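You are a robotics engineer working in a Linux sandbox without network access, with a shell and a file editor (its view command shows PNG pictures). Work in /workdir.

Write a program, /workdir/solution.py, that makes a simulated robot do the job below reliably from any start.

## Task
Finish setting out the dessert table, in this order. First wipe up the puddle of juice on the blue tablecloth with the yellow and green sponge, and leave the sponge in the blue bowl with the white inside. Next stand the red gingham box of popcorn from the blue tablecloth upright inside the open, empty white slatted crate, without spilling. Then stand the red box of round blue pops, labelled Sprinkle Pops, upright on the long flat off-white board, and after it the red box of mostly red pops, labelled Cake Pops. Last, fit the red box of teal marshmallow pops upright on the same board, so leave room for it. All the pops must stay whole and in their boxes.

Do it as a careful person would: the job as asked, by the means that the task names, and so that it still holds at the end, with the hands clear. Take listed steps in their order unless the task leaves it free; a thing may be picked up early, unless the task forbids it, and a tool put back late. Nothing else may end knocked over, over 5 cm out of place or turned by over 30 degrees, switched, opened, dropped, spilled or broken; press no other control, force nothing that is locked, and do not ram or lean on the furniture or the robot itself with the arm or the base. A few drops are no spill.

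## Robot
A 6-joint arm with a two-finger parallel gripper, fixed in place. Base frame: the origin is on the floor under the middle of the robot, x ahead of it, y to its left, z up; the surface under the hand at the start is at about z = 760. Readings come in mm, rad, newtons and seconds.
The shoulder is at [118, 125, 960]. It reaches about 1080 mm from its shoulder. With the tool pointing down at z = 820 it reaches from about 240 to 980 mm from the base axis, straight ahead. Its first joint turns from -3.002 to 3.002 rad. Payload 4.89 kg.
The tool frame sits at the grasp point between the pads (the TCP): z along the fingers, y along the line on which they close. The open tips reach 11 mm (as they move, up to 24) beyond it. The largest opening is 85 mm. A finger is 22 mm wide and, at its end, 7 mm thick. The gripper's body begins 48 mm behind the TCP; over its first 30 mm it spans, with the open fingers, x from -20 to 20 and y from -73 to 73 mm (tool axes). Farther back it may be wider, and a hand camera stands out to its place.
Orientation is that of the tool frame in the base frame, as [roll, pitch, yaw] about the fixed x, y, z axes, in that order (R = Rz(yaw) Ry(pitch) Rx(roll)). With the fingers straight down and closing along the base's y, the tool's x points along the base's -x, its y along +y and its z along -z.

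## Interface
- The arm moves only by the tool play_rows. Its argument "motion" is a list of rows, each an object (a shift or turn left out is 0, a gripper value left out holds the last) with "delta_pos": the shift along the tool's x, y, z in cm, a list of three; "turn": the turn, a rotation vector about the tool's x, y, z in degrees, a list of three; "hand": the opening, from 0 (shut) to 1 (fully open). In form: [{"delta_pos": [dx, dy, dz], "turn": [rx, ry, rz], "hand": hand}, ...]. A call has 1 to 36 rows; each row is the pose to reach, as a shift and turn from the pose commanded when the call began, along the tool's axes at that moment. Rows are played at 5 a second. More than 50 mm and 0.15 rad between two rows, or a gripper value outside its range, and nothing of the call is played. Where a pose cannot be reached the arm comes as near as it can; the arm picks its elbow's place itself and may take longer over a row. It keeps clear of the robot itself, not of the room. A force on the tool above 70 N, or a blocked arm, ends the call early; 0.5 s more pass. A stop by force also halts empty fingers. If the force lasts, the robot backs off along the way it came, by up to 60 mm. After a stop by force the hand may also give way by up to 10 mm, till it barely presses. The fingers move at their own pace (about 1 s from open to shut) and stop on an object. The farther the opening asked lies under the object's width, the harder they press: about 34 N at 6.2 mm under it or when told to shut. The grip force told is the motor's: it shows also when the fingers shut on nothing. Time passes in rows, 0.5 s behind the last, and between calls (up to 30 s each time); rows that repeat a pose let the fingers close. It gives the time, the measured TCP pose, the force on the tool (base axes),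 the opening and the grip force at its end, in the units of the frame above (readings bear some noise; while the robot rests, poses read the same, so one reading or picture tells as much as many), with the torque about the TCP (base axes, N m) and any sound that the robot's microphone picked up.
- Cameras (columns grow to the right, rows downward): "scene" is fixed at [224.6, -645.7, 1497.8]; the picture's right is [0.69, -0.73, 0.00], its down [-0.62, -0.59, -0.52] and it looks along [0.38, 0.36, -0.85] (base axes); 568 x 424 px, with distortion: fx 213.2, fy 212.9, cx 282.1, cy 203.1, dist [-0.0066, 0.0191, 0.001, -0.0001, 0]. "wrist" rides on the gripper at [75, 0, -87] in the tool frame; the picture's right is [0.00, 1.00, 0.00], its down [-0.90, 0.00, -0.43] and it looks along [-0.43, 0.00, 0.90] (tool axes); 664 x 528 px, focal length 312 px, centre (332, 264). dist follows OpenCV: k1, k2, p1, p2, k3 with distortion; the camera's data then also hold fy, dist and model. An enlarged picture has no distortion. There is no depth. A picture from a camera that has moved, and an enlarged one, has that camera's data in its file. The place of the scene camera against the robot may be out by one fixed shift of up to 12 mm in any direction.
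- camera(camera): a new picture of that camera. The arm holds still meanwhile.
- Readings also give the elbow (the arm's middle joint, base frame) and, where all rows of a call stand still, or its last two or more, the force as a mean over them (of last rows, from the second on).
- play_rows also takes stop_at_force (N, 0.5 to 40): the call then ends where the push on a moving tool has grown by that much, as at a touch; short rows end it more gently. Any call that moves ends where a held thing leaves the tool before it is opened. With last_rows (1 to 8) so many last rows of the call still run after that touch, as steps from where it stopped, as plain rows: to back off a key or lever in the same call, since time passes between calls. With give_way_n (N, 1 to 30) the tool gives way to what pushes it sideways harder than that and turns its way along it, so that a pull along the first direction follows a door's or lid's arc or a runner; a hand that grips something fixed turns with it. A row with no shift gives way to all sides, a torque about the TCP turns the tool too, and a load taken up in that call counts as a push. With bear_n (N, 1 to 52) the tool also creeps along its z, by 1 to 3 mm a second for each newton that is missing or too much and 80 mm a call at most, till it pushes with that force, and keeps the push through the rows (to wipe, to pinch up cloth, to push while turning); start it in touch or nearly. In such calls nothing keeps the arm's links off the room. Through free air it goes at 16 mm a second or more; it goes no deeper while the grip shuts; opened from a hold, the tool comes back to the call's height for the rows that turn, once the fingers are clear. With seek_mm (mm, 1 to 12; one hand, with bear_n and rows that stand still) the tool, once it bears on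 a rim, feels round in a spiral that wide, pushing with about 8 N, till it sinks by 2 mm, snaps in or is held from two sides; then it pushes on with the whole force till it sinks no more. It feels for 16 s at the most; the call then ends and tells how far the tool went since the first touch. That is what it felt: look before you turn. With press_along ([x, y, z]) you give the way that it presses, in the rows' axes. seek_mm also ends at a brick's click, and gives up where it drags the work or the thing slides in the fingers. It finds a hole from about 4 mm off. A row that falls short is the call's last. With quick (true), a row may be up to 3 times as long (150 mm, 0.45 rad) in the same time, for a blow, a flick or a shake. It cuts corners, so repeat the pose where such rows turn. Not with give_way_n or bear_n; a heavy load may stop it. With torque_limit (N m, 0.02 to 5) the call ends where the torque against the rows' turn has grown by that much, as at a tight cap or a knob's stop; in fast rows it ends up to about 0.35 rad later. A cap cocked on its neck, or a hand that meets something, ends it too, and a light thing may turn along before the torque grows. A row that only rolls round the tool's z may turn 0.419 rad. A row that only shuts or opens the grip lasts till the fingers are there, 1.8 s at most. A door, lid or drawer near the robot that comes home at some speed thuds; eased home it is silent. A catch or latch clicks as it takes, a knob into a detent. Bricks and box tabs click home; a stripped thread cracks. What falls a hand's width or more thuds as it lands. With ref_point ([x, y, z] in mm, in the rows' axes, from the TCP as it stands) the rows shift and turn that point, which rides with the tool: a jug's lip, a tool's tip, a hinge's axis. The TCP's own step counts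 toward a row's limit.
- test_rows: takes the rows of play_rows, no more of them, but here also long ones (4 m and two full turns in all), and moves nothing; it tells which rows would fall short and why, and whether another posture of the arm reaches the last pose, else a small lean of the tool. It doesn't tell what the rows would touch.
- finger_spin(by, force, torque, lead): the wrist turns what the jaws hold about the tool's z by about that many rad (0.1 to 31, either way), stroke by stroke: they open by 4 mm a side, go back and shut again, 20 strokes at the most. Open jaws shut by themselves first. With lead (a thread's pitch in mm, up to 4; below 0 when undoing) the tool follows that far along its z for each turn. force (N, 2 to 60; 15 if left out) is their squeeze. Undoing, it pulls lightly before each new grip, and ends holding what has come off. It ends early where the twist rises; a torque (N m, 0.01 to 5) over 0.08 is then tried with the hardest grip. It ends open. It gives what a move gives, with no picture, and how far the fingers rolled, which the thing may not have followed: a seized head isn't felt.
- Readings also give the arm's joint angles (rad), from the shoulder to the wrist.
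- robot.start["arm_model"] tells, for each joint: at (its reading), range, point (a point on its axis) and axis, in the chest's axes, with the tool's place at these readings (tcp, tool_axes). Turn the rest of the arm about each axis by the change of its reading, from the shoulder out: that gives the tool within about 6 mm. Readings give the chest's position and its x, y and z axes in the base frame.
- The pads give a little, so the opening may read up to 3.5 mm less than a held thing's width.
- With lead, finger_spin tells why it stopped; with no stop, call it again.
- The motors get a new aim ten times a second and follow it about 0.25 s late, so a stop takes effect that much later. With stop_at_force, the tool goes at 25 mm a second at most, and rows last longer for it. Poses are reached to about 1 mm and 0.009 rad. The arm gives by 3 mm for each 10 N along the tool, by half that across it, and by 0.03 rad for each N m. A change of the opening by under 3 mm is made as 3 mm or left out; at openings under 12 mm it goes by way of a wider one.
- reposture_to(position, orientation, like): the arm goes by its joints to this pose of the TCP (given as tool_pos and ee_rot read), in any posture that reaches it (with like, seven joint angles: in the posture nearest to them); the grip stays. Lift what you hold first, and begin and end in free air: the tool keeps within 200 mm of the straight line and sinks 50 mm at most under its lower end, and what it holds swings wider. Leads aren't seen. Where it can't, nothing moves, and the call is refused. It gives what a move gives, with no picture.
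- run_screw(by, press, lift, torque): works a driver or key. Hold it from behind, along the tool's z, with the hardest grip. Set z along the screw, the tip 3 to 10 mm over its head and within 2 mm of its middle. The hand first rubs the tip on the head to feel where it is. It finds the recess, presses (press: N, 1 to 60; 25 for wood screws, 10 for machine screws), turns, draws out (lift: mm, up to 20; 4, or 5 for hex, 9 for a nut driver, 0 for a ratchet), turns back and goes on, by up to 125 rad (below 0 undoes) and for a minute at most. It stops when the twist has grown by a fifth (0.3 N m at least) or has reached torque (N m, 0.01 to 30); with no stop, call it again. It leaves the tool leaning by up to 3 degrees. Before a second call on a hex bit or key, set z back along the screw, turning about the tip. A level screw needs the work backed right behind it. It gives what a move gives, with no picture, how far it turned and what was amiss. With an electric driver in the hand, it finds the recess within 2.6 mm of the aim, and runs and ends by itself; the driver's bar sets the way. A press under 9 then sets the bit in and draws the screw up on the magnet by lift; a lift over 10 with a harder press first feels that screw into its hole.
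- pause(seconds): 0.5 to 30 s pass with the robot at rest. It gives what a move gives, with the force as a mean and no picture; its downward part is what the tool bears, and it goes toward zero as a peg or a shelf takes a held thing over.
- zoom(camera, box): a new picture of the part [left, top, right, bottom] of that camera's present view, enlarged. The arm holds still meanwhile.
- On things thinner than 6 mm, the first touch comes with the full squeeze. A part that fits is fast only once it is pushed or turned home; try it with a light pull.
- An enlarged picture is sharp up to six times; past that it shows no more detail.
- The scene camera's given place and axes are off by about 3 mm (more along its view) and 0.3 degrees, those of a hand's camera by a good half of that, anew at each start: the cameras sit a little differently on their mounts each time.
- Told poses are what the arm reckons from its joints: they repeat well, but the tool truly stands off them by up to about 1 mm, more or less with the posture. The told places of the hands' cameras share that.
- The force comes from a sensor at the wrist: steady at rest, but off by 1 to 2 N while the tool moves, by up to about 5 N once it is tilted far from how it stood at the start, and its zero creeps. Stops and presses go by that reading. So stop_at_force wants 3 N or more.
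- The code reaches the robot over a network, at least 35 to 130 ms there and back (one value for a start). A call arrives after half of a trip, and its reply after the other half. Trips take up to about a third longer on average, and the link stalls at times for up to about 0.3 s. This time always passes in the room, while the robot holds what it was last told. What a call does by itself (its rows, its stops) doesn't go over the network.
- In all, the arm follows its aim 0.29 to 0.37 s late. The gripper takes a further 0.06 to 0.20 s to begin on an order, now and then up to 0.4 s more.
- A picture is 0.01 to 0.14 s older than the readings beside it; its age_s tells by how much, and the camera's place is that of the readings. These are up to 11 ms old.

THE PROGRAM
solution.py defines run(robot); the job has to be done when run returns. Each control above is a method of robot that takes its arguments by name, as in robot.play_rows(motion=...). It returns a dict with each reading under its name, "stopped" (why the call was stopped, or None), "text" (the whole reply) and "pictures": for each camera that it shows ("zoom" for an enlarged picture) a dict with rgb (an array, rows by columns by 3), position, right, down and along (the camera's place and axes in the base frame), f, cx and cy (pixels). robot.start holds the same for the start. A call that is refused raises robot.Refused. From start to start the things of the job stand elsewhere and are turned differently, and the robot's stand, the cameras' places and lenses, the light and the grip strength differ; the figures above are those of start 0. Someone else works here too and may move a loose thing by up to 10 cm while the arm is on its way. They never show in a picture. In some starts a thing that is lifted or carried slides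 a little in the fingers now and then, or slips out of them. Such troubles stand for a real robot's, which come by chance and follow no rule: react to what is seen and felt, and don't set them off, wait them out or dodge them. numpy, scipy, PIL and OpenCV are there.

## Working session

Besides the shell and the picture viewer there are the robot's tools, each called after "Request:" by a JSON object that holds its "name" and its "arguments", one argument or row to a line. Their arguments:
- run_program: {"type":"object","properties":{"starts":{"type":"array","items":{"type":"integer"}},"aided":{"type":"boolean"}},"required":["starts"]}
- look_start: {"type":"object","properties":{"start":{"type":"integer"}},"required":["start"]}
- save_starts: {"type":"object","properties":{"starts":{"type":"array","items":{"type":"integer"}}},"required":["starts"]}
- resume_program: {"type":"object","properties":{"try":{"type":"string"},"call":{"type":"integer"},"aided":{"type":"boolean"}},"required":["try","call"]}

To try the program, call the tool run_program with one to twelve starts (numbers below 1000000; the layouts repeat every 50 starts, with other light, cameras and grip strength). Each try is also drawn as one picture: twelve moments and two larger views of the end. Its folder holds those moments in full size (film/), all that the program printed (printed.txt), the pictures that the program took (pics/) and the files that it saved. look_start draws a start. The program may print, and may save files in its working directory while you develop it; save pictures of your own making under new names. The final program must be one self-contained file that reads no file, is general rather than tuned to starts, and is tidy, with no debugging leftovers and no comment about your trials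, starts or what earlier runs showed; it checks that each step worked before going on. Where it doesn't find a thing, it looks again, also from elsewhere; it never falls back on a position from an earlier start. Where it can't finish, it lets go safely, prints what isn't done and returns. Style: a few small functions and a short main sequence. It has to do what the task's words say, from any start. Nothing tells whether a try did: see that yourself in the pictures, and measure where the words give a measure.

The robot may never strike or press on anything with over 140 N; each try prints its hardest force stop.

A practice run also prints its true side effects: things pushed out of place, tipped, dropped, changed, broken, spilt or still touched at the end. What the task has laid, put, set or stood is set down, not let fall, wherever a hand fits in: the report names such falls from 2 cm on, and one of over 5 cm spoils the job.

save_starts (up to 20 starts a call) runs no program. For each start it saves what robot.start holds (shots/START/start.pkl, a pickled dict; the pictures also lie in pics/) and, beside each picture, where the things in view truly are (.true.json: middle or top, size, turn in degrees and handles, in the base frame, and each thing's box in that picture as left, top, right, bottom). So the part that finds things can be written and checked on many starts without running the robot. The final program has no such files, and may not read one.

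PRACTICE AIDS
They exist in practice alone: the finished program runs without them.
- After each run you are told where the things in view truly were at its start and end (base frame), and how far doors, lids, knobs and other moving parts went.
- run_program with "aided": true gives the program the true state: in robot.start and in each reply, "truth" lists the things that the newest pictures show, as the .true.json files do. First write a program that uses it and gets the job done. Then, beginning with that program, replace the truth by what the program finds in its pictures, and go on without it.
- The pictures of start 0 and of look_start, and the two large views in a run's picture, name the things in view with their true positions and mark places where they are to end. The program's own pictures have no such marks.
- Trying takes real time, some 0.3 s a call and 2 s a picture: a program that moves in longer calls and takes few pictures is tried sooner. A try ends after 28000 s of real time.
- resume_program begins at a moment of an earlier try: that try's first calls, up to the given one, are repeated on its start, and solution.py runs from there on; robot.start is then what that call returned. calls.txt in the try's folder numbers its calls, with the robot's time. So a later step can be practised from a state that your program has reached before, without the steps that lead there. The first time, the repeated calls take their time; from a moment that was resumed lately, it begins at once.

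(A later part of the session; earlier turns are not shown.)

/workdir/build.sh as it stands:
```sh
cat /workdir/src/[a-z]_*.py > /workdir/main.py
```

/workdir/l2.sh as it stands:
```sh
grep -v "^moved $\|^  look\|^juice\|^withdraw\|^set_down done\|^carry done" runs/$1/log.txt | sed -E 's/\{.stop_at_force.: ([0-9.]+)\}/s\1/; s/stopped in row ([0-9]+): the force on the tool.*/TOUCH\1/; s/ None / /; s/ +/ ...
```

Request:
{"name": "run_program", "arguments": {
  "starts": [825,820]
}}

```text
start 825: the program ran to its end; ended at 448 s after 233 calls; force stops 0; side effects: none; picture: runs/038_start825/film.png
truly, at the start (base frame, mm): sponge middle [348.0, -303.0, 776.0]; spare bowl top [614.0, 52.0, 768.0], turned -137.0 degrees; gingham popcorn box middle [198.0, -355.0, 842.0], turned -174.0 degrees; sprinkle pop box middle [615.0, -403.0, 816.0], turned -135.0 degrees; long white board middle [839.0, -517.0, 764.0], turned -135.0 degrees; cake pop box middle [707.0, -240.0, 816.0], turned -135.0 degrees; marshmallow pop box middle [403.0, -403.0, 816.0], turned -135.0 degrees; red cake pop middle [700.0, -227.0, 855.0], turned -135.0 degrees; blue sprinkle cake pop middle [697.0, -274.0, 863.0], turned -136.0 degrees; red cake pop middle [722.0, -249.0, 864.0], turned -135.0 degrees; red cake pop middle [730.0, -197.0, 861.0], turned -136.0 degrees; marshmallow pop middle [425.0, -362.0, 859.0], turned -136.0 degrees; red cake pop middle [747.0, -224.0, 862.0], turned -134.0 degrees; marshmallow pop middle [407.0, -378.0, 864.0], turned -135.0 degrees; chocolate cake pop middle [609.0, -389.0, 860.0], turned -135.0 degrees; blue sprinkle cake pop middle [663.0, -388.0, 875.0], turned -134.0 degrees
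truly, at the end (base frame, mm): sponge middle [613.0, 51.0, 784.0]; spare bowl top [614.0, 52.0, 768.0], turned -137.0 degrees; gingham popcorn box middle [577.0, -831.0, 848.0], turned -66.0 degrees; sprinkle pop box middle [758.0, -600.0, 825.0], turned 135.0 degrees; long white board middle [839.0, -517.0, 764.0], turned -135.0 degrees; cake pop box middle [927.0, -433.0, 825.0], turned 135.0 degrees; marshmallow pop box middle [842.0, -515.0, 825.0], turned 135.0 degrees; blue sprinkle cake pop middle [730.0, -604.0, 882.0], turned 135.0 degrees; blue sprinkle cake pop middle [752.0, -626.0, 883.0], turned 135.0 degrees; blue sprinkle cake pop middle [748.0, -570.0, 873.0], turned 137.0 degrees; blue sprinkle cake pop middle [774.0, -648.0, 884.0], turned 136.0 degrees; chocolate cake pop middle [772.0, -593.0, 869.0], turned 135.0 degrees; marshmallow pop middle [805.0, -500.0, 874.0], turned 136.0 degrees; marshmallow pop middle [820.0, -516.0, 877.0], turned 137.0 degrees; marshmallow pop middle [837.0, -532.0, 874.0], turned 136.0 degrees; marshmallow pop middle [817.0, -470.0, 873.0], turned 137.0 degrees
truly, parts that move: right medium pinwheel vanes turns from 0 (shut) to 360 (open) degrees: 0 at the start, 0 to 0 on the way, 0 at the end
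The dessert table is set out.

start 820: the program ran to its end; ended at 469 s after 238 calls; force stops 0; side effects: none; picture: runs/038_start820/film.png
truly, at the start (base frame, mm): sponge middle [283.0, -353.0, 776.0]; spare bowl top [651.0, 28.0, 768.0], turned -135.0 degrees; gingham popcorn box middle [94.0, -465.0, 842.0], turned -138.0 degrees; right popcorn crate top [541.0, -868.0, 766.0], turned -157.0 degrees; sprinkle pop box middle [580.0, -438.0, 816.0], turned -135.0 degrees; long white board middle [803.0, -553.0, 764.0], turned -135.0 degrees; cake pop box middle [672.0, -276.0, 816.0], turned -135.0 degrees; marshmallow pop box middle [368.0, -438.0, 816.0], turned -135.0 degrees; marshmallow pop middle [372.0, -414.0, 864.0], turned -135.0 degrees; marshmallow pop middle [389.0, -397.0, 859.0], turned -136.0 degrees; marshmallow pop middle [356.0, -430.0, 865.0], turned -135.0 degrees; marshmallow pop middle [401.0, -427.0, 862.0], turned -134.0 degrees; marshmallow pop middle [385.0, -444.0, 866.0], turned -135.0 degrees; marshmallow pop middle [369.0, -460.0, 868.0], turned -135.0 degrees; marshmallow pop middle [341.0, -446.0, 859.0], turned -134.0 degrees; marshmallow pop middle [323.0, -463.0, 864.0], turned -134.0 degrees
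truly, at the end (base frame, mm): sponge middle [647.0, 28.0, 784.0]; gingham popcorn box middle [544.0, -865.0, 848.0], turned -66.0 degrees; sprinkle pop box middle [720.0, -637.0, 825.0], turned 132.0 degrees; long white board middle [803.0, -553.0, 764.0], turned -135.0 degrees; cake pop box middle [887.0, -468.0, 825.0], turned 134.0 degrees; marshmallow pop box middle [803.0, -550.0, 825.0], turned 134.0 degrees; blue sprinkle cake pop middle [691.0, -639.0, 882.0], turned 132.0 degrees; blue sprinkle cake pop middle [712.0, -663.0, 883.0], turned 132.0 degrees; blue sprinkle cake pop middle [712.0, -606.0, 873.0], turned 132.0 degrees; blue sprinkle cake pop middle [732.0, -686.0, 884.0], turned 133.0 degrees; chocolate cake pop middle [733.0, -630.0, 869.0], turned 132.0 degrees; marshmallow pop middle [766.0, -534.0, 874.0], turned 134.0 degrees; marshmallow pop middle [781.0, -550.0, 877.0], turned 135.0 degrees; marshmallow pop middle [797.0, -566.0, 874.0], turned 134.0 degrees; marshmallow pop middle [779.0, -505.0, 873.0], turned 135.0 degrees; marshmallow pop middle [796.0, -522.0, 868.0], turned 134.0 degrees
The dessert table is set out.
```

```bash
cd /workdir && sh build.sh; cp main.py solution.py; for r in 038_start825 038_start820; do sh l2.sh $r 130 | awk '/^plan popc/{f=1} f{print} /^confirm popc/{exit}' | grep -v "play\|^moved"; echo; done
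```

```text
plan popcorn lean 25 x 31 spot (578 -832 766 113.5) access 45 30
sight popcorn(197 -355 760 6.0) q 0.47
sight popcorn(198 -355 760 5.2) q 0.52
sight popcorn(197 -355 760 5.2) q 0.50
follow 1 x0.0 z0.0 tilt 0.0 like 0.98
watch True
grasp done t=155
pick done t=155
follow 1 x1.0 z0.0 tilt 0.4 like 0.96
watch True
follow 1 x1.0 z0.5 tilt 0.4 like 0.97
watch True
follow 1 x0.0 z0.0 tilt 0.0 like 0.98
watch True
grasp done t=173
watch True
watch True
follow 1 x0.0 z0.0 tilt -0.0 like 0.89
watch True
follow 1 x0.0 z0.0 tilt -0.0 like 0.89
watch True
follow 1 x0.0 z0.0 tilt -0.0 like 0.87
watch True
watch True
confirm popcorn(578 -832 766 113.5) 0.74

plan popcorn lean 35 x 31 spot (545 -865 766 113.8) access 81 30
sight popcorn(95 -464 760 42.1) q 0.47
sight popcorn(95 -464 760 42.8) q 0.46
sight popcorn(94 -464 760 42.8) q 0.48
follow 1 x0.0 z0.0 tilt 0.0 like 0.98
watch True
grasp done t=178
pick done t=178
follow 1 x0.0 z0.0 tilt 0.0 like 0.91
watch True
follow 1 x-0.5 z0.0 tilt -0.4 like 0.86
watch True
follow 1 x-0.5 z0.0 tilt -0.4 like 0.91
watch True
follow 1 x0.0 z0.0 tilt -0.0 like 0.98
watch True
grasp done t=202
follow 1 x0.0 z0.0 tilt -0.0 like 0.96
watch True
follow 1 x-0.5 z0.0 tilt -0.0 like 0.91
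watch True
follow 1 x-0.5 z0.0 tilt -0.0 like 0.94
watch True
follow 1 x-2.0 z-1.0 tilt -0.7 like 0.93
watch True
watch True
confirm popcorn(545 -865 766 113.8) 0.66
```

```bash
cd /workdir && sh build.sh && cp main.py solution.py && cp main.py good_039.py && awk 'length>100' solution.py | wc -l; md5sum solution.py
```

```text
0
1f6689be4dbbdc706ea21044979f5861  solution.py
```

Request:
{"name": "run_program", "arguments": {
  "starts": [875,800,801,802,803,804,805,807,808,810,811,812]
}}

```text
start 875: the program ran to its end; ended at 402 s after 191 calls; force stops 0; side effects: none; picture: runs/039_start875/film.png
truly, at the start (base frame, mm): sponge middle [348.0, -303.0, 776.0]; spare bowl top [614.0, 52.0, 768.0], turned -137.0 degrees; gingham popcorn box middle [198.0, -355.0, 842.0], turned -174.0 degrees; right popcorn crate top [577.0, -832.0, 766.0], turned -157.0 degrees; sprinkle pop box middle [615.0, -403.0, 816.0], turned -135.0 degrees; long white board middle [839.0, -517.0, 764.0], turned -135.0 degrees; cake pop box middle [707.0, -240.0, 816.0], turned -135.0 degrees; marshmallow pop box middle [403.0, -403.0, 816.0], turned -135.0 degrees; marshmallow pop middle [404.0, -425.0, 868.0], turned -135.0 degrees; marshmallow pop middle [391.0, -395.0, 865.0], turned -135.0 degrees; marshmallow pop middle [420.0, -408.0, 866.0], turned -135.0 degrees; marshmallow pop middle [407.0, -378.0, 864.0], turned -135.0 degrees; marshmallow pop middle [388.0, -440.0, 865.0], turned -136.0 degrees; marshmallow pop middle [359.0, -428.0, 864.0], turned -134.0 degrees; marshmallow pop middle [376.0, -411.0, 859.0], turned -134.0 degrees; marshmallow pop middle [436.0, -392.0, 862.0], turned -134.0 degrees
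truly, at the end (base frame, mm): sponge middle [610.0, 49.0, 785.0]; spare bowl top [614.0, 52.0, 768.0], turned -137.0 degrees; gingham popcorn box middle [577.0, -831.0, 848.0], turned -65.0 degrees; sprinkle pop box middle [756.0, -603.0, 825.0], turned 134.0 degrees; long white board middle [839.0, -518.0, 764.0], turned -135.0 degrees; cake pop box middle [923.0, -435.0, 825.0], turned 136.0 degrees; marshmallow pop box middle [837.0, -516.0, 825.0], turned 136.0 degrees; blue sprinkle cake pop middle [727.0, -607.0, 882.0], turned 133.0 degrees; blue sprinkle cake pop middle [749.0, -630.0, 883.0], turned 134.0 degrees; blue sprinkle cake pop middle [747.0, -573.0, 873.0], turned 134.0 degrees; blue sprinkle cake pop middle [770.0, -652.0, 884.0], turned 135.0 degrees; chocolate cake pop middle [770.0, -597.0, 869.0], turned 134.0 degrees; marshmallow pop middle [800.0, -502.0, 874.0], turned 135.0 degrees; marshmallow pop middle [815.0, -518.0, 877.0], turned 137.0 degrees; marshmallow pop middle [811.0, -472.0, 873.0], turned 128.0 degrees; marshmallow pop middle [831.0, -533.0, 874.0], turned 136.0 degrees
truly, parts that move: right medium pinwheel vanes turns from 0 (shut) to 360 (open) degrees: 0 at the start, 0 to 0 on the way, 0 at the end
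The dessert table is set out.

start 800: the program ran to its end; ended at 400 s after 192 calls; force stops 0; side effects: none; picture: runs/039_start800/film.png
truly, at the start (base frame, mm): sponge middle [208.0, -293.0, 776.0]; spare bowl top [784.0, 234.0, 768.0], turned 44.0 degrees; gingham popcorn box middle [46.0, -457.0, 842.0], turned -52.0 degrees; sprinkle pop box middle [615.0, -403.0, 816.0], turned -135.0 degrees; long white board middle [839.0, -517.0, 764.0], turned -135.0 degrees; cake pop box middle [707.0, -240.0, 816.0], turned -135.0 degrees; marshmallow pop box middle [403.0, -403.0, 816.0], turned -135.0 degrees; marshmallow pop middle [407.0, -378.0, 864.0], turned -135.0 degrees; marshmallow pop middle [391.0, -395.0, 865.0], turned -135.0 degrees; marshmallow pop middle [425.0, -362.0, 859.0], turned -136.0 degrees; marshmallow pop middle [420.0, -408.0, 866.0], turned -135.0 degrees; marshmallow pop middle [436.0, -392.0, 862.0], turned -134.0 degrees; marshmallow pop middle [404.0, -425.0, 868.0], turned -135.0 degrees; marshmallow pop middle [376.0, -411.0, 859.0], turned -134.0 degrees; marshmallow pop middle [359.0, -428.0, 864.0], turned -134.0 degrees; marshmallow pop middle [388.0, -440.0, 865.0], turned -136.0 degrees
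truly, at the end (base frame, mm): sponge middle [784.0, 234.0, 784.0]; spare bowl top [784.0, 234.0, 768.0], turned 44.0 degrees; gingham popcorn box middle [573.0, -829.0, 848.0], turned 114.0 degrees; sprinkle pop box middle [755.0, -601.0, 825.0], turned 135.0 degrees; long white board middle [839.0, -517.0, 764.0], turned -135.0 degrees; cake pop box middle [920.0, -431.0, 825.0], turned 135.0 degrees; marshmallow pop box middle [836.0, -514.0, 825.0], turned 136.0 degrees; blue sprinkle cake pop middle [726.0, -605.0, 882.0], turned 134.0 degrees; blue sprinkle cake pop middle [748.0, -627.0, 883.0], turned 134.0 degrees; blue sprinkle cake pop middle [745.0, -571.0, 873.0], turned 146.0 degrees; blue sprinkle cake pop middle [769.0, -649.0, 884.0], turned 136.0 degrees; chocolate cake pop middle [768.0, -594.0, 869.0], turned 134.0 degrees; marshmallow pop middle [799.0, -499.0, 874.0], turned 135.0 degrees; marshmallow pop middle [814.0, -515.0, 877.0], turned 137.0 degrees; marshmallow pop middle [831.0, -531.0, 874.0], turned 136.0 degrees; marshmallow pop middle [810.0, -470.0, 873.0], turned 137.0 degrees
truly, parts that move: right medium pinwheel vanes turns from 0 (shut) to 360 (open) degrees: 0 at the start, 0 to 0 on the way, 0 at the end
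The dessert table is set out.

start 801: the program ran to its end; ended at 379 s after 183 calls; force stops 0; side effects: none; picture: runs/039_start801/film.png
truly, at the start (base frame, mm): sponge middle [290.0, -344.0, 776.0]; spare bowl top [617.0, 43.0, 768.0], turned -38.0 degrees; gingham popcorn box middle [71.0, -494.0, 842.0], turned 117.0 degrees; sprinkle pop box middle [615.0, -403.0, 816.0], turned -135.0 degrees; long white board middle [839.0, -517.0, 764.0], turned -135.0 degrees; cake pop box middle [707.0, -240.0, 816.0], turned -135.0 degrees; marshmallow pop box middle [403.0, -403.0, 816.0], turned -135.0 degrees; red cake pop middle [730.0, -197.0, 861.0], turned -136.0 degrees; red cake pop middle [700.0, -227.0, 855.0], turned -135.0 degrees; serving bowl middle [617.0, 43.0, 810.0], turned -38.0 degrees; red cake pop middle [722.0, -249.0, 864.0], turned -135.0 degrees; red cake pop middle [747.0, -224.0, 862.0], turned -134.0 degrees; blue sprinkle cake pop middle [697.0, -274.0, 863.0], turned -136.0 degrees; marshmallow pop middle [425.0, -362.0, 859.0], turned -136.0 degrees; blue sprinkle cake pop middle [663.0, -388.0, 875.0], turned -134.0 degrees; chocolate cake pop middle [609.0, -389.0, 860.0], turned -135.0 degrees
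truly, at the end (base frame, mm): sponge middle [617.0, 38.0, 785.0]; gingham popcorn box middle [578.0, -832.0, 848.0], turned -66.0 degrees; sprinkle pop box middle [753.0, -602.0, 825.0], turned 134.0 degrees; long white board middle [839.0, -517.0, 764.0], turned -135.0 degrees; cake pop box middle [923.0, -437.0, 825.0], turned 135.0 degrees; marshmallow pop box middle [837.0, -519.0, 825.0], turned 134.0 degrees; blue sprinkle cake pop middle [725.0, -606.0, 882.0], turned 134.0 degrees; blue sprinkle cake pop middle [746.0, -629.0, 883.0], turned 134.0 degrees; blue sprinkle cake pop middle [744.0, -572.0, 873.0], turned 135.0 degrees; blue sprinkle cake pop middle [768.0, -651.0, 884.0], turned 135.0 degrees; chocolate cake pop middle [767.0, -596.0, 869.0], turned 134.0 degrees; marshmallow pop middle [801.0, -503.0, 874.0], turned 133.0 degrees; marshmallow pop middle [815.0, -520.0, 877.0], turned 134.0 degrees; marshmallow pop middle [831.0, -536.0, 874.0], turned 134.0 degrees; marshmallow pop middle [813.0, -474.0, 873.0], turned 135.0 degrees; marshmallow pop middle [830.0, -492.0, 868.0], turned 134.0 degrees
truly, parts that move: right medium pinwheel vanes turns from 0 (shut) to 360 (open) degrees: 0 at the start, 0 to 0 on the way, 0 at the end
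The dessert table is set out.

start 802: the program ran to its end; ended at 382 s after 180 calls; force stops 0; side effects: none; picture: runs/039_start802/film.png
truly, at the start (base frame, mm): sponge middle [277.0, -317.0, 776.0]; spare bowl top [691.0, 128.0, 768.0], turned 140.0 degrees; gingham popcorn box middle [115.0, -542.0, 842.0], turned -148.0 degrees; right popcorn crate top [577.0, -832.0, 766.0], turned -157.0 degrees; sprinkle pop box middle [615.0, -403.0, 816.0], turned -135.0 degrees; long white board middle [839.0, -517.0, 764.0], turned -135.0 degrees; cake pop box middle [707.0, -240.0, 816.0], turned -135.0 degrees; marshmallow pop box middle [403.0, -403.0, 816.0], turned -135.0 degrees; red cake pop middle [730.0, -197.0, 861.0], turned -136.0 degrees; red cake pop middle [700.0, -227.0, 855.0], turned -135.0 degrees; red cake pop middle [722.0, -249.0, 864.0], turned -135.0 degrees; red cake pop middle [747.0, -224.0, 862.0], turned -134.0 degrees; blue sprinkle cake pop middle [697.0, -274.0, 863.0], turned -136.0 degrees; blue sprinkle cake pop middle [663.0, -388.0, 875.0], turned -134.0 degrees; chocolate cake pop middle [609.0, -389.0, 860.0], turned -135.0 degrees; marshmallow pop middle [425.0, -362.0, 859.0], turned -136.0 degrees
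truly, at the end (base frame, mm): sponge middle [691.0, 124.0, 784.0]; gingham popcorn box middle [573.0, -826.0, 848.0], turned -69.0 degrees; sprinkle pop box middle [751.0, -598.0, 825.0], turned 133.0 degrees; long white board middle [839.0, -517.0, 764.0], turned -135.0 degrees; cake pop box middle [920.0, -431.0, 825.0], turned 135.0 degrees; marshmallow pop box middle [837.0, -516.0, 825.0], turned 134.0 degrees; blue sprinkle cake pop middle [723.0, -601.0, 882.0], turned 132.0 degrees; blue sprinkle cake pop middle [744.0, -624.0, 883.0], turned 133.0 degrees; blue sprinkle cake pop middle [743.0, -568.0, 873.0], turned 134.0 degrees; blue sprinkle cake pop middle [765.0, -647.0, 884.0], turned 134.0 degrees; chocolate cake pop middle [765.0, -592.0, 869.0], turned 133.0 degrees; marshmallow pop middle [801.0, -500.0, 874.0], turned 134.0 degrees; marshmallow pop middle [816.0, -516.0, 877.0], turned 135.0 degrees; marshmallow pop middle [832.0, -532.0, 875.0], turned 135.0 degrees; marshmallow pop middle [813.0, -471.0, 873.0], turned 135.0 degrees; wrapped sailboat biscuit middle [595.0, -645.0, 831.0], turned -168.0 degrees
truly, parts that move: right medium pinwheel vanes turns from 0 (shut) to 360 (open) degrees: 0 at the start, 0 to 0 on the way, 0 at the end
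The dessert table is set out.

start 803: the program ran to its end; ended at 380 s after 181 calls; force stops 0; side effects: none; picture: runs/039_start803/film.png
truly, at the start (base frame, mm): sponge middle [385.0, -204.0, 776.0]; spare bowl top [699.0, 116.0, 768.0], turned 44.0 degrees; gingham popcorn box middle [211.0, -301.0, 842.0], turned -38.0 degrees; sprinkle pop box middle [651.0, -368.0, 816.0], turned -135.0 degrees; long white board middle [874.0, -482.0, 764.0], turned -135.0 degrees; cake pop box middle [742.0, -205.0, 816.0], turned -135.0 degrees; marshmallow pop box middle [438.0, -368.0, 816.0], turned -135.0 degrees; red cake pop middle [765.0, -162.0, 861.0], turned -136.0 degrees; serving bowl middle [699.0, 116.0, 810.0], turned 44.0 degrees; red cake pop middle [736.0, -192.0, 855.0], turned -135.0 degrees; red cake pop middle [782.0, -189.0, 862.0], turned -134.0 degrees; red cake pop middle [757.0, -214.0, 864.0], turned -135.0 degrees; blue sprinkle cake pop middle [732.0, -239.0, 863.0], turned -136.0 degrees
truly, at the end (base frame, mm): sponge middle [699.0, 109.0, 785.0]; gingham popcorn box middle [617.0, -792.0, 848.0], turned 114.0 degrees; sprinkle pop box middle [798.0, -561.0, 825.0], turned 137.0 degrees; long white board middle [874.0, -482.0, 764.0], turned -135.0 degrees; cake pop box middle [960.0, -390.0, 825.0], turned 137.0 degrees; marshmallow pop box middle [878.0, -478.0, 825.0], turned 134.0 degrees; blue sprinkle cake pop middle [770.0, -566.0, 882.0], turned 137.0 degrees; blue sprinkle cake pop middle [793.0, -587.0, 883.0], turned 138.0 degrees; blue sprinkle cake pop middle [787.0, -531.0, 873.0], turned 136.0 degrees; blue sprinkle cake pop middle [815.0, -608.0, 884.0], turned 139.0 degrees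; chocolate cake pop middle [811.0, -553.0, 869.0], turned 137.0 degrees; marshmallow pop middle [841.0, -463.0, 874.0], turned 133.0 degrees; marshmallow pop middle [856.0, -479.0, 877.0], turned 135.0 degrees; marshmallow pop middle [872.0, -495.0, 874.0], turned 135.0 degrees; marshmallow pop middle [854.0, -434.0, 873.0], turned 136.0 degrees; wrapped sailboat biscuit middle [631.0, -610.0, 831.0], turned -168.0 degrees
truly, parts that move: right large pinwheel vanes turns from 0 (shut) to 360 (open) degrees: -0 at the start, -0 to -0 on the way, -0 at the end; right medium pinwheel vanes turns from 0 (shut) to 360 (open) degrees: 0 at the start, 0 to 0 on the way, 0 at the end
The dessert table is set out.

start 804: the program ran to its end; ended at 378 s after 183 calls; force stops 0; side effects: none; picture: runs/039_start804/film.png
truly, at the start (base frame, mm): sponge middle [415.0, -238.0, 776.0]; spare bowl top [721.0, 28.0, 768.0], turned -135.0 degrees; gingham popcorn box middle [290.0, -342.0, 842.0], turned -123.0 degrees; sprinkle pop box middle [651.0, -438.0, 816.0], turned -135.0 degrees; long white board middle [874.0, -553.0, 764.0], turned -135.0 degrees; cake pop box middle [743.0, -276.0, 816.0], turned -135.0 degrees; marshmallow pop box middle [439.0, -438.0, 816.0], turned -135.0 degrees; serving bowl middle [721.0, 28.0, 810.0], turned -135.0 degrees
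truly, at the end (base frame, mm): sponge middle [719.0, 29.0, 784.0]; gingham popcorn box middle [613.0, -866.0, 848.0], turned 113.0 degrees; sprinkle pop box middle [792.0, -635.0, 825.0], turned 135.0 degrees; long white board middle [874.0, -553.0, 764.0], turned -135.0 degrees; cake pop box middle [961.0, -469.0, 825.0], turned 136.0 degrees; marshmallow pop box middle [877.0, -551.0, 825.0], turned 137.0 degrees; blue sprinkle cake pop middle [763.0, -639.0, 882.0], turned 135.0 degrees; blue sprinkle cake pop middle [782.0, -605.0, 873.0], turned 143.0 degrees; blue sprinkle cake pop middle [786.0, -661.0, 883.0], turned 136.0 degrees; marshmallow pop middle [839.0, -537.0, 874.0], turned 136.0 degrees; blue sprinkle cake pop middle [807.0, -683.0, 884.0], turned 136.0 degrees; chocolate cake pop middle [805.0, -628.0, 869.0], turned 135.0 degrees; marshmallow pop middle [855.0, -553.0, 877.0], turned 137.0 degrees; marshmallow pop middle [851.0, -507.0, 873.0], turned 138.0 degrees; marshmallow pop middle [872.0, -568.0, 874.0], turned 137.0 degrees; wrapped sailboat biscuit middle [631.0, -680.0, 831.0], turned -168.0 degrees
truly, parts that move: right medium pinwheel vanes turns from 0 (shut) to 360 (open) degrees: 0 at the start, 0 to 0 on the way, 0 at the end
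The dessert table is set out.

start 805: the program ran to its end; ended at 417 s after 207 calls; force stops 0; side effects: none; picture: runs/039_start805/film.png
truly, at the start (base frame, mm): sponge middle [262.0, -352.0, 776.0]; gingham popcorn box middle [108.0, -439.0, 842.0], turned -60.0 degrees; sprinkle pop box middle [651.0, -368.0, 816.0], turned -135.0 degrees; long white board middle [874.0, -482.0, 764.0], turned -135.0 degrees; cake pop box middle [743.0, -205.0, 816.0], turned -135.0 degrees; marshmallow pop box middle [438.0, -368.0, 816.0], turned -135.0 degrees; marshmallow pop middle [439.0, -389.0, 868.0], turned -135.0 degrees; marshmallow pop middle [423.0, -405.0, 865.0], turned -136.0 degrees; marshmallow pop middle [455.0, -373.0, 866.0], turned -135.0 degrees; marshmallow pop middle [394.0, -392.0, 864.0], turned -134.0 degrees; marshmallow pop middle [426.0, -359.0, 865.0], turned -135.0 degrees; marshmallow pop middle [411.0, -375.0, 859.0], turned -134.0 degrees; marshmallow pop middle [471.0, -356.0, 862.0], turned -134.0 degrees; marshmallow pop middle [443.0, -343.0, 864.0], turned -135.0 degrees; marshmallow pop middle [460.0, -327.0, 859.0], turned -136.0 degrees; blue sprinkle cake pop middle [621.0, -377.0, 864.0], turned -134.0 degrees
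truly, at the end (base frame, mm): sponge middle [643.0, 83.0, 785.0]; gingham popcorn box middle [607.0, -795.0, 848.0], turned 112.0 degrees; sprinkle pop box middle [796.0, -567.0, 825.0], turned 136.0 degrees; long white board middle [874.0, -482.0, 764.0], turned -135.0 degrees; cake pop box middle [962.0, -401.0, 825.0], turned 135.0 degrees; marshmallow pop box middle [876.0, -481.0, 825.0], turned 135.0 degrees; blue sprinkle cake pop middle [768.0, -571.0, 882.0], turned 136.0 degrees; blue sprinkle cake pop middle [790.0, -593.0, 883.0], turned 136.0 degrees; blue sprinkle cake pop middle [786.0, -537.0, 873.0], turned 137.0 degrees; blue sprinkle cake pop middle [813.0, -614.0, 884.0], turned 137.0 degrees; chocolate cake pop middle [810.0, -560.0, 869.0], turned 136.0 degrees; marshmallow pop middle [839.0, -466.0, 874.0], turned 136.0 degrees; marshmallow pop middle [854.0, -482.0, 877.0], turned 141.0 degrees; marshmallow pop middle [871.0, -498.0, 874.0], turned 137.0 degrees; marshmallow pop middle [851.0, -437.0, 873.0], turned 133.0 degrees; wrapped sailboat biscuit middle [631.0, -609.0, 831.0], turned -168.0 degrees
truly, parts that move: right medium pinwheel vanes turns from 0 (shut) to 360 (open) degrees: 0 at the start, 0 to 0 on the way, 0 at the end
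The dessert table is set out.

start 807: the program ran to its end; ended at 393 s after 184 calls; force stops 0; side effects: none; picture: runs/039_start807/film.png
truly, at the start (base frame, mm): sponge middle [269.0, -288.0, 776.0]; spare bowl top [721.0, 28.0, 768.0], turned -135.0 degrees; gingham popcorn box middle [79.0, -472.0, 842.0], turned 12.0 degrees; sprinkle pop box middle [651.0, -438.0, 816.0], turned -135.0 degrees; long white board middle [874.0, -553.0, 764.0], turned -135.0 degrees; cake pop box middle [742.0, -276.0, 816.0], turned -135.0 degrees; marshmallow pop box middle [438.0, -438.0, 816.0], turned -135.0 degrees; marshmallow pop middle [460.0, -397.0, 859.0], turned -136.0 degrees; marshmallow pop middle [443.0, -414.0, 864.0], turned -135.0 degrees; marshmallow pop middle [471.0, -427.0, 862.0], turned -134.0 degrees; marshmallow pop middle [426.0, -430.0, 865.0], turned -135.0 degrees; marshmallow pop middle [455.0, -444.0, 866.0], turned -135.0 degrees; blue sprinkle cake pop middle [732.0, -310.0, 863.0], turned -136.0 degrees; red cake pop middle [736.0, -263.0, 855.0], turned -135.0 degrees; chocolate cake pop middle [644.0, -425.0, 860.0], turned -135.0 degrees; marshmallow pop middle [439.0, -460.0, 868.0], turned -135.0 degrees
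truly, at the end (base frame, mm): sponge middle [719.0, 29.0, 784.0]; spare bowl top [721.0, 28.0, 768.0], turned -135.0 degrees; gingham popcorn box middle [608.0, -865.0, 848.0], turned 114.0 degrees; sprinkle pop box middle [789.0, -638.0, 825.0], turned 135.0 degrees; long white board middle [874.0, -553.0, 764.0], turned -135.0 degrees; cake pop box middle [955.0, -471.0, 825.0], turned 135.0 degrees; marshmallow pop box middle [872.0, -554.0, 825.0], turned 135.0 degrees; blue sprinkle cake pop middle [760.0, -642.0, 882.0], turned 135.0 degrees; blue sprinkle cake pop middle [779.0, -608.0, 873.0], turned 139.0 degrees; blue sprinkle cake pop middle [782.0, -665.0, 883.0], turned 135.0 degrees; marshmallow pop middle [835.0, -539.0, 874.0], turned 135.0 degrees; blue sprinkle cake pop middle [804.0, -686.0, 884.0], turned 136.0 degrees; chocolate cake pop middle [802.0, -632.0, 869.0], turned 135.0 degrees; marshmallow pop middle [850.0, -555.0, 877.0], turned 136.0 degrees; marshmallow pop middle [847.0, -510.0, 873.0], turned 136.0 degrees; marshmallow pop middle [866.0, -571.0, 874.0], turned 136.0 degrees
truly, parts that move: right medium pinwheel vanes turns from 0 (shut) to 360 (open) degrees: 0 at the start, 0 to 0 on the way, 0 at the end
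The dessert table is set out.

start 808: the program ran to its end; ended at 387 s after 178 calls; force stops 0; side effects: none; picture: runs/039_start808/film.png
truly, at the start (base frame, mm): sponge middle [272.0, -265.0, 776.0]; spare bowl top [583.0, -3.0, 768.0], turned -135.0 degrees; gingham popcorn box middle [28.0, -471.0, 842.0], turned -129.0 degrees; right popcorn crate top [541.0, -868.0, 766.0], turned -157.0 degrees; sprinkle pop box middle [580.0, -438.0, 816.0], turned -135.0 degrees; long white board middle [803.0, -553.0, 764.0], turned -135.0 degrees; cake pop box middle [672.0, -276.0, 816.0], turned -135.0 degrees; marshmallow pop box middle [368.0, -438.0, 816.0], turned -135.0 degrees; marshmallow pop middle [323.0, -463.0, 864.0], turned -134.0 degrees; marshmallow pop middle [356.0, -430.0, 865.0], turned -135.0 degrees; marshmallow pop middle [341.0, -446.0, 859.0], turned -134.0 degrees; marshmallow pop middle [353.0, -475.0, 865.0], turned -136.0 degrees; marshmallow pop middle [369.0, -460.0, 868.0], turned -135.0 degrees; marshmallow pop middle [372.0, -414.0, 864.0], turned -135.0 degrees; marshmallow pop middle [385.0, -444.0, 866.0], turned -135.0 degrees; marshmallow pop middle [389.0, -397.0, 859.0], turned -136.0 degrees
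truly, at the end (base frame, mm): sponge middle [584.0, -6.0, 784.0]; gingham popcorn box middle [540.0, -863.0, 848.0], turned -66.0 degrees; sprinkle pop box middle [720.0, -637.0, 825.0], turned 133.0 degrees; long white board middle [803.0, -553.0, 764.0], turned -135.0 degrees; cake pop box middle [885.0, -467.0, 825.0], turned 135.0 degrees; marshmallow pop box middle [802.0, -550.0, 825.0], turned 135.0 degrees; blue sprinkle cake pop middle [691.0, -640.0, 882.0], turned 133.0 degrees; blue sprinkle cake pop middle [713.0, -663.0, 883.0], turned 133.0 degrees; blue sprinkle cake pop middle [711.0, -607.0, 873.0], turned 137.0 degrees; blue sprinkle cake pop middle [734.0, -685.0, 884.0], turned 135.0 degrees; chocolate cake pop middle [733.0, -631.0, 869.0], turned 133.0 degrees; marshmallow pop middle [765.0, -534.0, 874.0], turned 135.0 degrees; marshmallow pop middle [780.0, -551.0, 877.0], turned 136.0 degrees; marshmallow pop middle [777.0, -505.0, 873.0], turned 135.0 degrees; marshmallow pop middle [796.0, -566.0, 874.0], turned 135.0 degrees; marshmallow pop middle [794.0, -523.0, 868.0], turned 136.0 degrees
truly, parts that move: right medium pinwheel vanes turns from 0 (shut) to 360 (open) degrees: 0 at the start, 0 to 0 on the way, 0 at the end
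The dessert table is set out.

start 810: the program ran to its end; ended at 381 s after 182 calls; force stops 0; side effects: none; picture: runs/039_start810/film.png
truly, at the start (base frame, mm): sponge middle [330.0, -153.0, 776.0]; spare bowl top [686.0, 64.0, 768.0], turned -135.0 degrees; gingham popcorn box middle [172.0, -422.0, 842.0], turned -141.0 degrees; sprinkle pop box middle [615.0, -403.0, 816.0], turned -135.0 degrees; long white board middle [839.0, -517.0, 764.0], turned -135.0 degrees; cake pop box middle [707.0, -240.0, 816.0], turned -135.0 degrees; marshmallow pop box middle [403.0, -403.0, 816.0], turned -135.0 degrees; serving bowl middle [686.0, 64.0, 810.0], turned -135.0 degrees; red cake pop middle [730.0, -197.0, 861.0], turned -136.0 degrees; red cake pop middle [700.0, -227.0, 855.0], turned -135.0 degrees; red cake pop middle [722.0, -249.0, 864.0], turned -135.0 degrees; red cake pop middle [747.0, -224.0, 862.0], turned -134.0 degrees
truly, at the end (base frame, mm): sponge middle [681.0, 63.0, 785.0]; gingham popcorn box middle [576.0, -827.0, 848.0], turned -66.0 degrees; sprinkle pop box middle [757.0, -596.0, 825.0], turned 133.0 degrees; long white board middle [839.0, -517.0, 764.0], turned -135.0 degrees; cake pop box middle [923.0, -431.0, 825.0], turned 135.0 degrees; marshmallow pop box middle [835.0, -512.0, 825.0], turned 134.0 degrees; blue sprinkle cake pop middle [729.0, -599.0, 882.0], turned 133.0 degrees; blue sprinkle cake pop middle [750.0, -622.0, 883.0], turned 133.0 degrees; blue sprinkle cake pop middle [748.0, -566.0, 873.0], turned 139.0 degrees; blue sprinkle cake pop middle [771.0, -644.0, 884.0], turned 134.0 degrees; chocolate cake pop middle [771.0, -590.0, 869.0], turned 133.0 degrees; marshmallow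 pop middle [798.0, -496.0, 874.0], turned 134.0 degrees; marshmallow pop middle [813.0, -513.0, 877.0], turned 135.0 degrees; marshmallow pop middle [829.0, -529.0, 874.0], turned 135.0 degrees; marshmallow pop middle [810.0, -467.0, 873.0], turned 135.0 degrees; marshmallow pop middle [827.0, -485.0, 868.0], turned 135.0 degrees
truly, parts that move: right medium pinwheel vanes turns from 0 (shut) to 360 (open) degrees: 0 at the start, 0 to 0 on the way, 0 at the end
The dessert table is set out.

start 811: the program ran to its end; ended at 391 s after 185 calls; force stops 0; side effects: none; picture: runs/039_start811/film.png
truly, at the start (base frame, mm): sponge middle [267.0, -280.0, 776.0]; spare bowl top [711.0, 140.0, 768.0], turned 128.0 degrees; gingham popcorn box middle [228.0, -518.0, 842.0], turned 175.0 degrees; sprinkle pop box middle [615.0, -403.0, 816.0], turned -135.0 degrees; long white board middle [839.0, -517.0, 764.0], turned -135.0 degrees; cake pop box middle [707.0, -240.0, 816.0], turned -135.0 degrees; marshmallow pop box middle [403.0, -403.0, 816.0], turned -135.0 degrees; serving bowl middle [711.0, 140.0, 810.0], turned 128.0 degrees; red cake pop middle [730.0, -197.0, 861.0], turned -136.0 degrees
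truly, at the end (base frame, mm): gingham popcorn box middle [576.0, -831.0, 848.0], turned -66.0 degrees; sprinkle pop box middle [757.0, -596.0, 825.0], turned 132.0 degrees; long white board middle [839.0, -517.0, 764.0], turned -135.0 degrees; cake pop box middle [922.0, -433.0, 825.0], turned 135.0 degrees; marshmallow pop box middle [839.0, -516.0, 825.0], turned 135.0 degrees; blue sprinkle cake pop middle [728.0, -599.0, 882.0], turned 132.0 degrees; blue sprinkle cake pop middle [750.0, -622.0, 883.0], turned 133.0 degrees; blue sprinkle cake pop middle [749.0, -566.0, 873.0], turned 144.0 degrees; blue sprinkle cake pop middle [770.0, -645.0, 884.0], turned 133.0 degrees; chocolate cake pop middle [771.0, -590.0, 869.0], turned 132.0 degrees; marshmallow pop middle [802.0, -501.0, 874.0], turned 135.0 degrees; marshmallow pop middle [817.0, -517.0, 877.0], turned 136.0 degrees; marshmallow pop middle [834.0, -533.0, 874.0], turned 136.0 degrees; marshmallow pop middle [814.0, -472.0, 873.0], turned 136.0 degrees; wrapped sailboat biscuit middle [595.0, -645.0, 831.0], turned -168.0 degrees; marshmallow pop middle [831.0, -489.0, 868.0], turned 136.0 degrees
The dessert table is set out.

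start 812: the program ran to its end; ended at 382 s after 192 calls; force stops 0; side effects: none; picture: runs/039_start812/film.png
truly, at the start (base frame, mm): sponge middle [331.0, -252.0, 776.0]; spare bowl top [618.0, -28.0, 768.0], turned -44.0 degrees; gingham popcorn box middle [183.0, -561.0, 842.0], turned -2.0 degrees; sprinkle pop box middle [651.0, -438.0, 816.0], turned -135.0 degrees; long white board middle [874.0, -553.0, 764.0], turned -135.0 degrees; cake pop box middle [743.0, -276.0, 816.0], turned -135.0 degrees; marshmallow pop box middle [439.0, -438.0, 816.0], turned -135.0 degrees; serving bowl middle [618.0, -28.0, 810.0], turned -44.0 degrees; red cake pop middle [765.0, -233.0, 861.0], turned -136.0 degrees
truly, at the end (base frame, mm): sponge middle [622.0, -32.0, 784.0]; gingham popcorn box middle [615.0, -868.0, 848.0], turned 114.0 degrees; sprinkle pop box middle [794.0, -636.0, 825.0], turned 135.0 degrees; long white board middle [874.0, -553.0, 764.0], turned -135.0 degrees; cake pop box middle [959.0, -469.0, 825.0], turned 136.0 degrees; marshmallow pop box middle [875.0, -552.0, 825.0], turned 137.0 degrees; blue sprinkle cake pop middle [765.0, -640.0, 882.0], turned 135.0 degrees; blue sprinkle cake pop middle [784.0, -606.0, 873.0], turned 135.0 degrees; blue sprinkle cake pop middle [788.0, -663.0, 883.0], turned 136.0 degrees; marshmallow pop middle [838.0, -538.0, 874.0], turned 141.0 degrees; blue sprinkle cake pop middle [810.0, -684.0, 884.0], turned 137.0 degrees; chocolate cake pop middle [808.0, -630.0, 869.0], turned 135.0 degrees; marshmallow pop middle [854.0, -553.0, 877.0], turned 141.0 degrees; marshmallow pop middle [849.0, -508.0, 873.0], turned 124.0 degrees; marshmallow pop middle [871.0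, -569.0, 874.0], turned 137.0 degrees; wrapped sailboat biscuit middle [631.0, -680.0, 831.0], turned -168.0 degrees
truly, parts that move: right medium pinwheel vanes turns from 0 (shut) to 360 (open) degrees: 0 at the start, 0 to 0 on the way, 0 at the end
The dessert table is set out.
```

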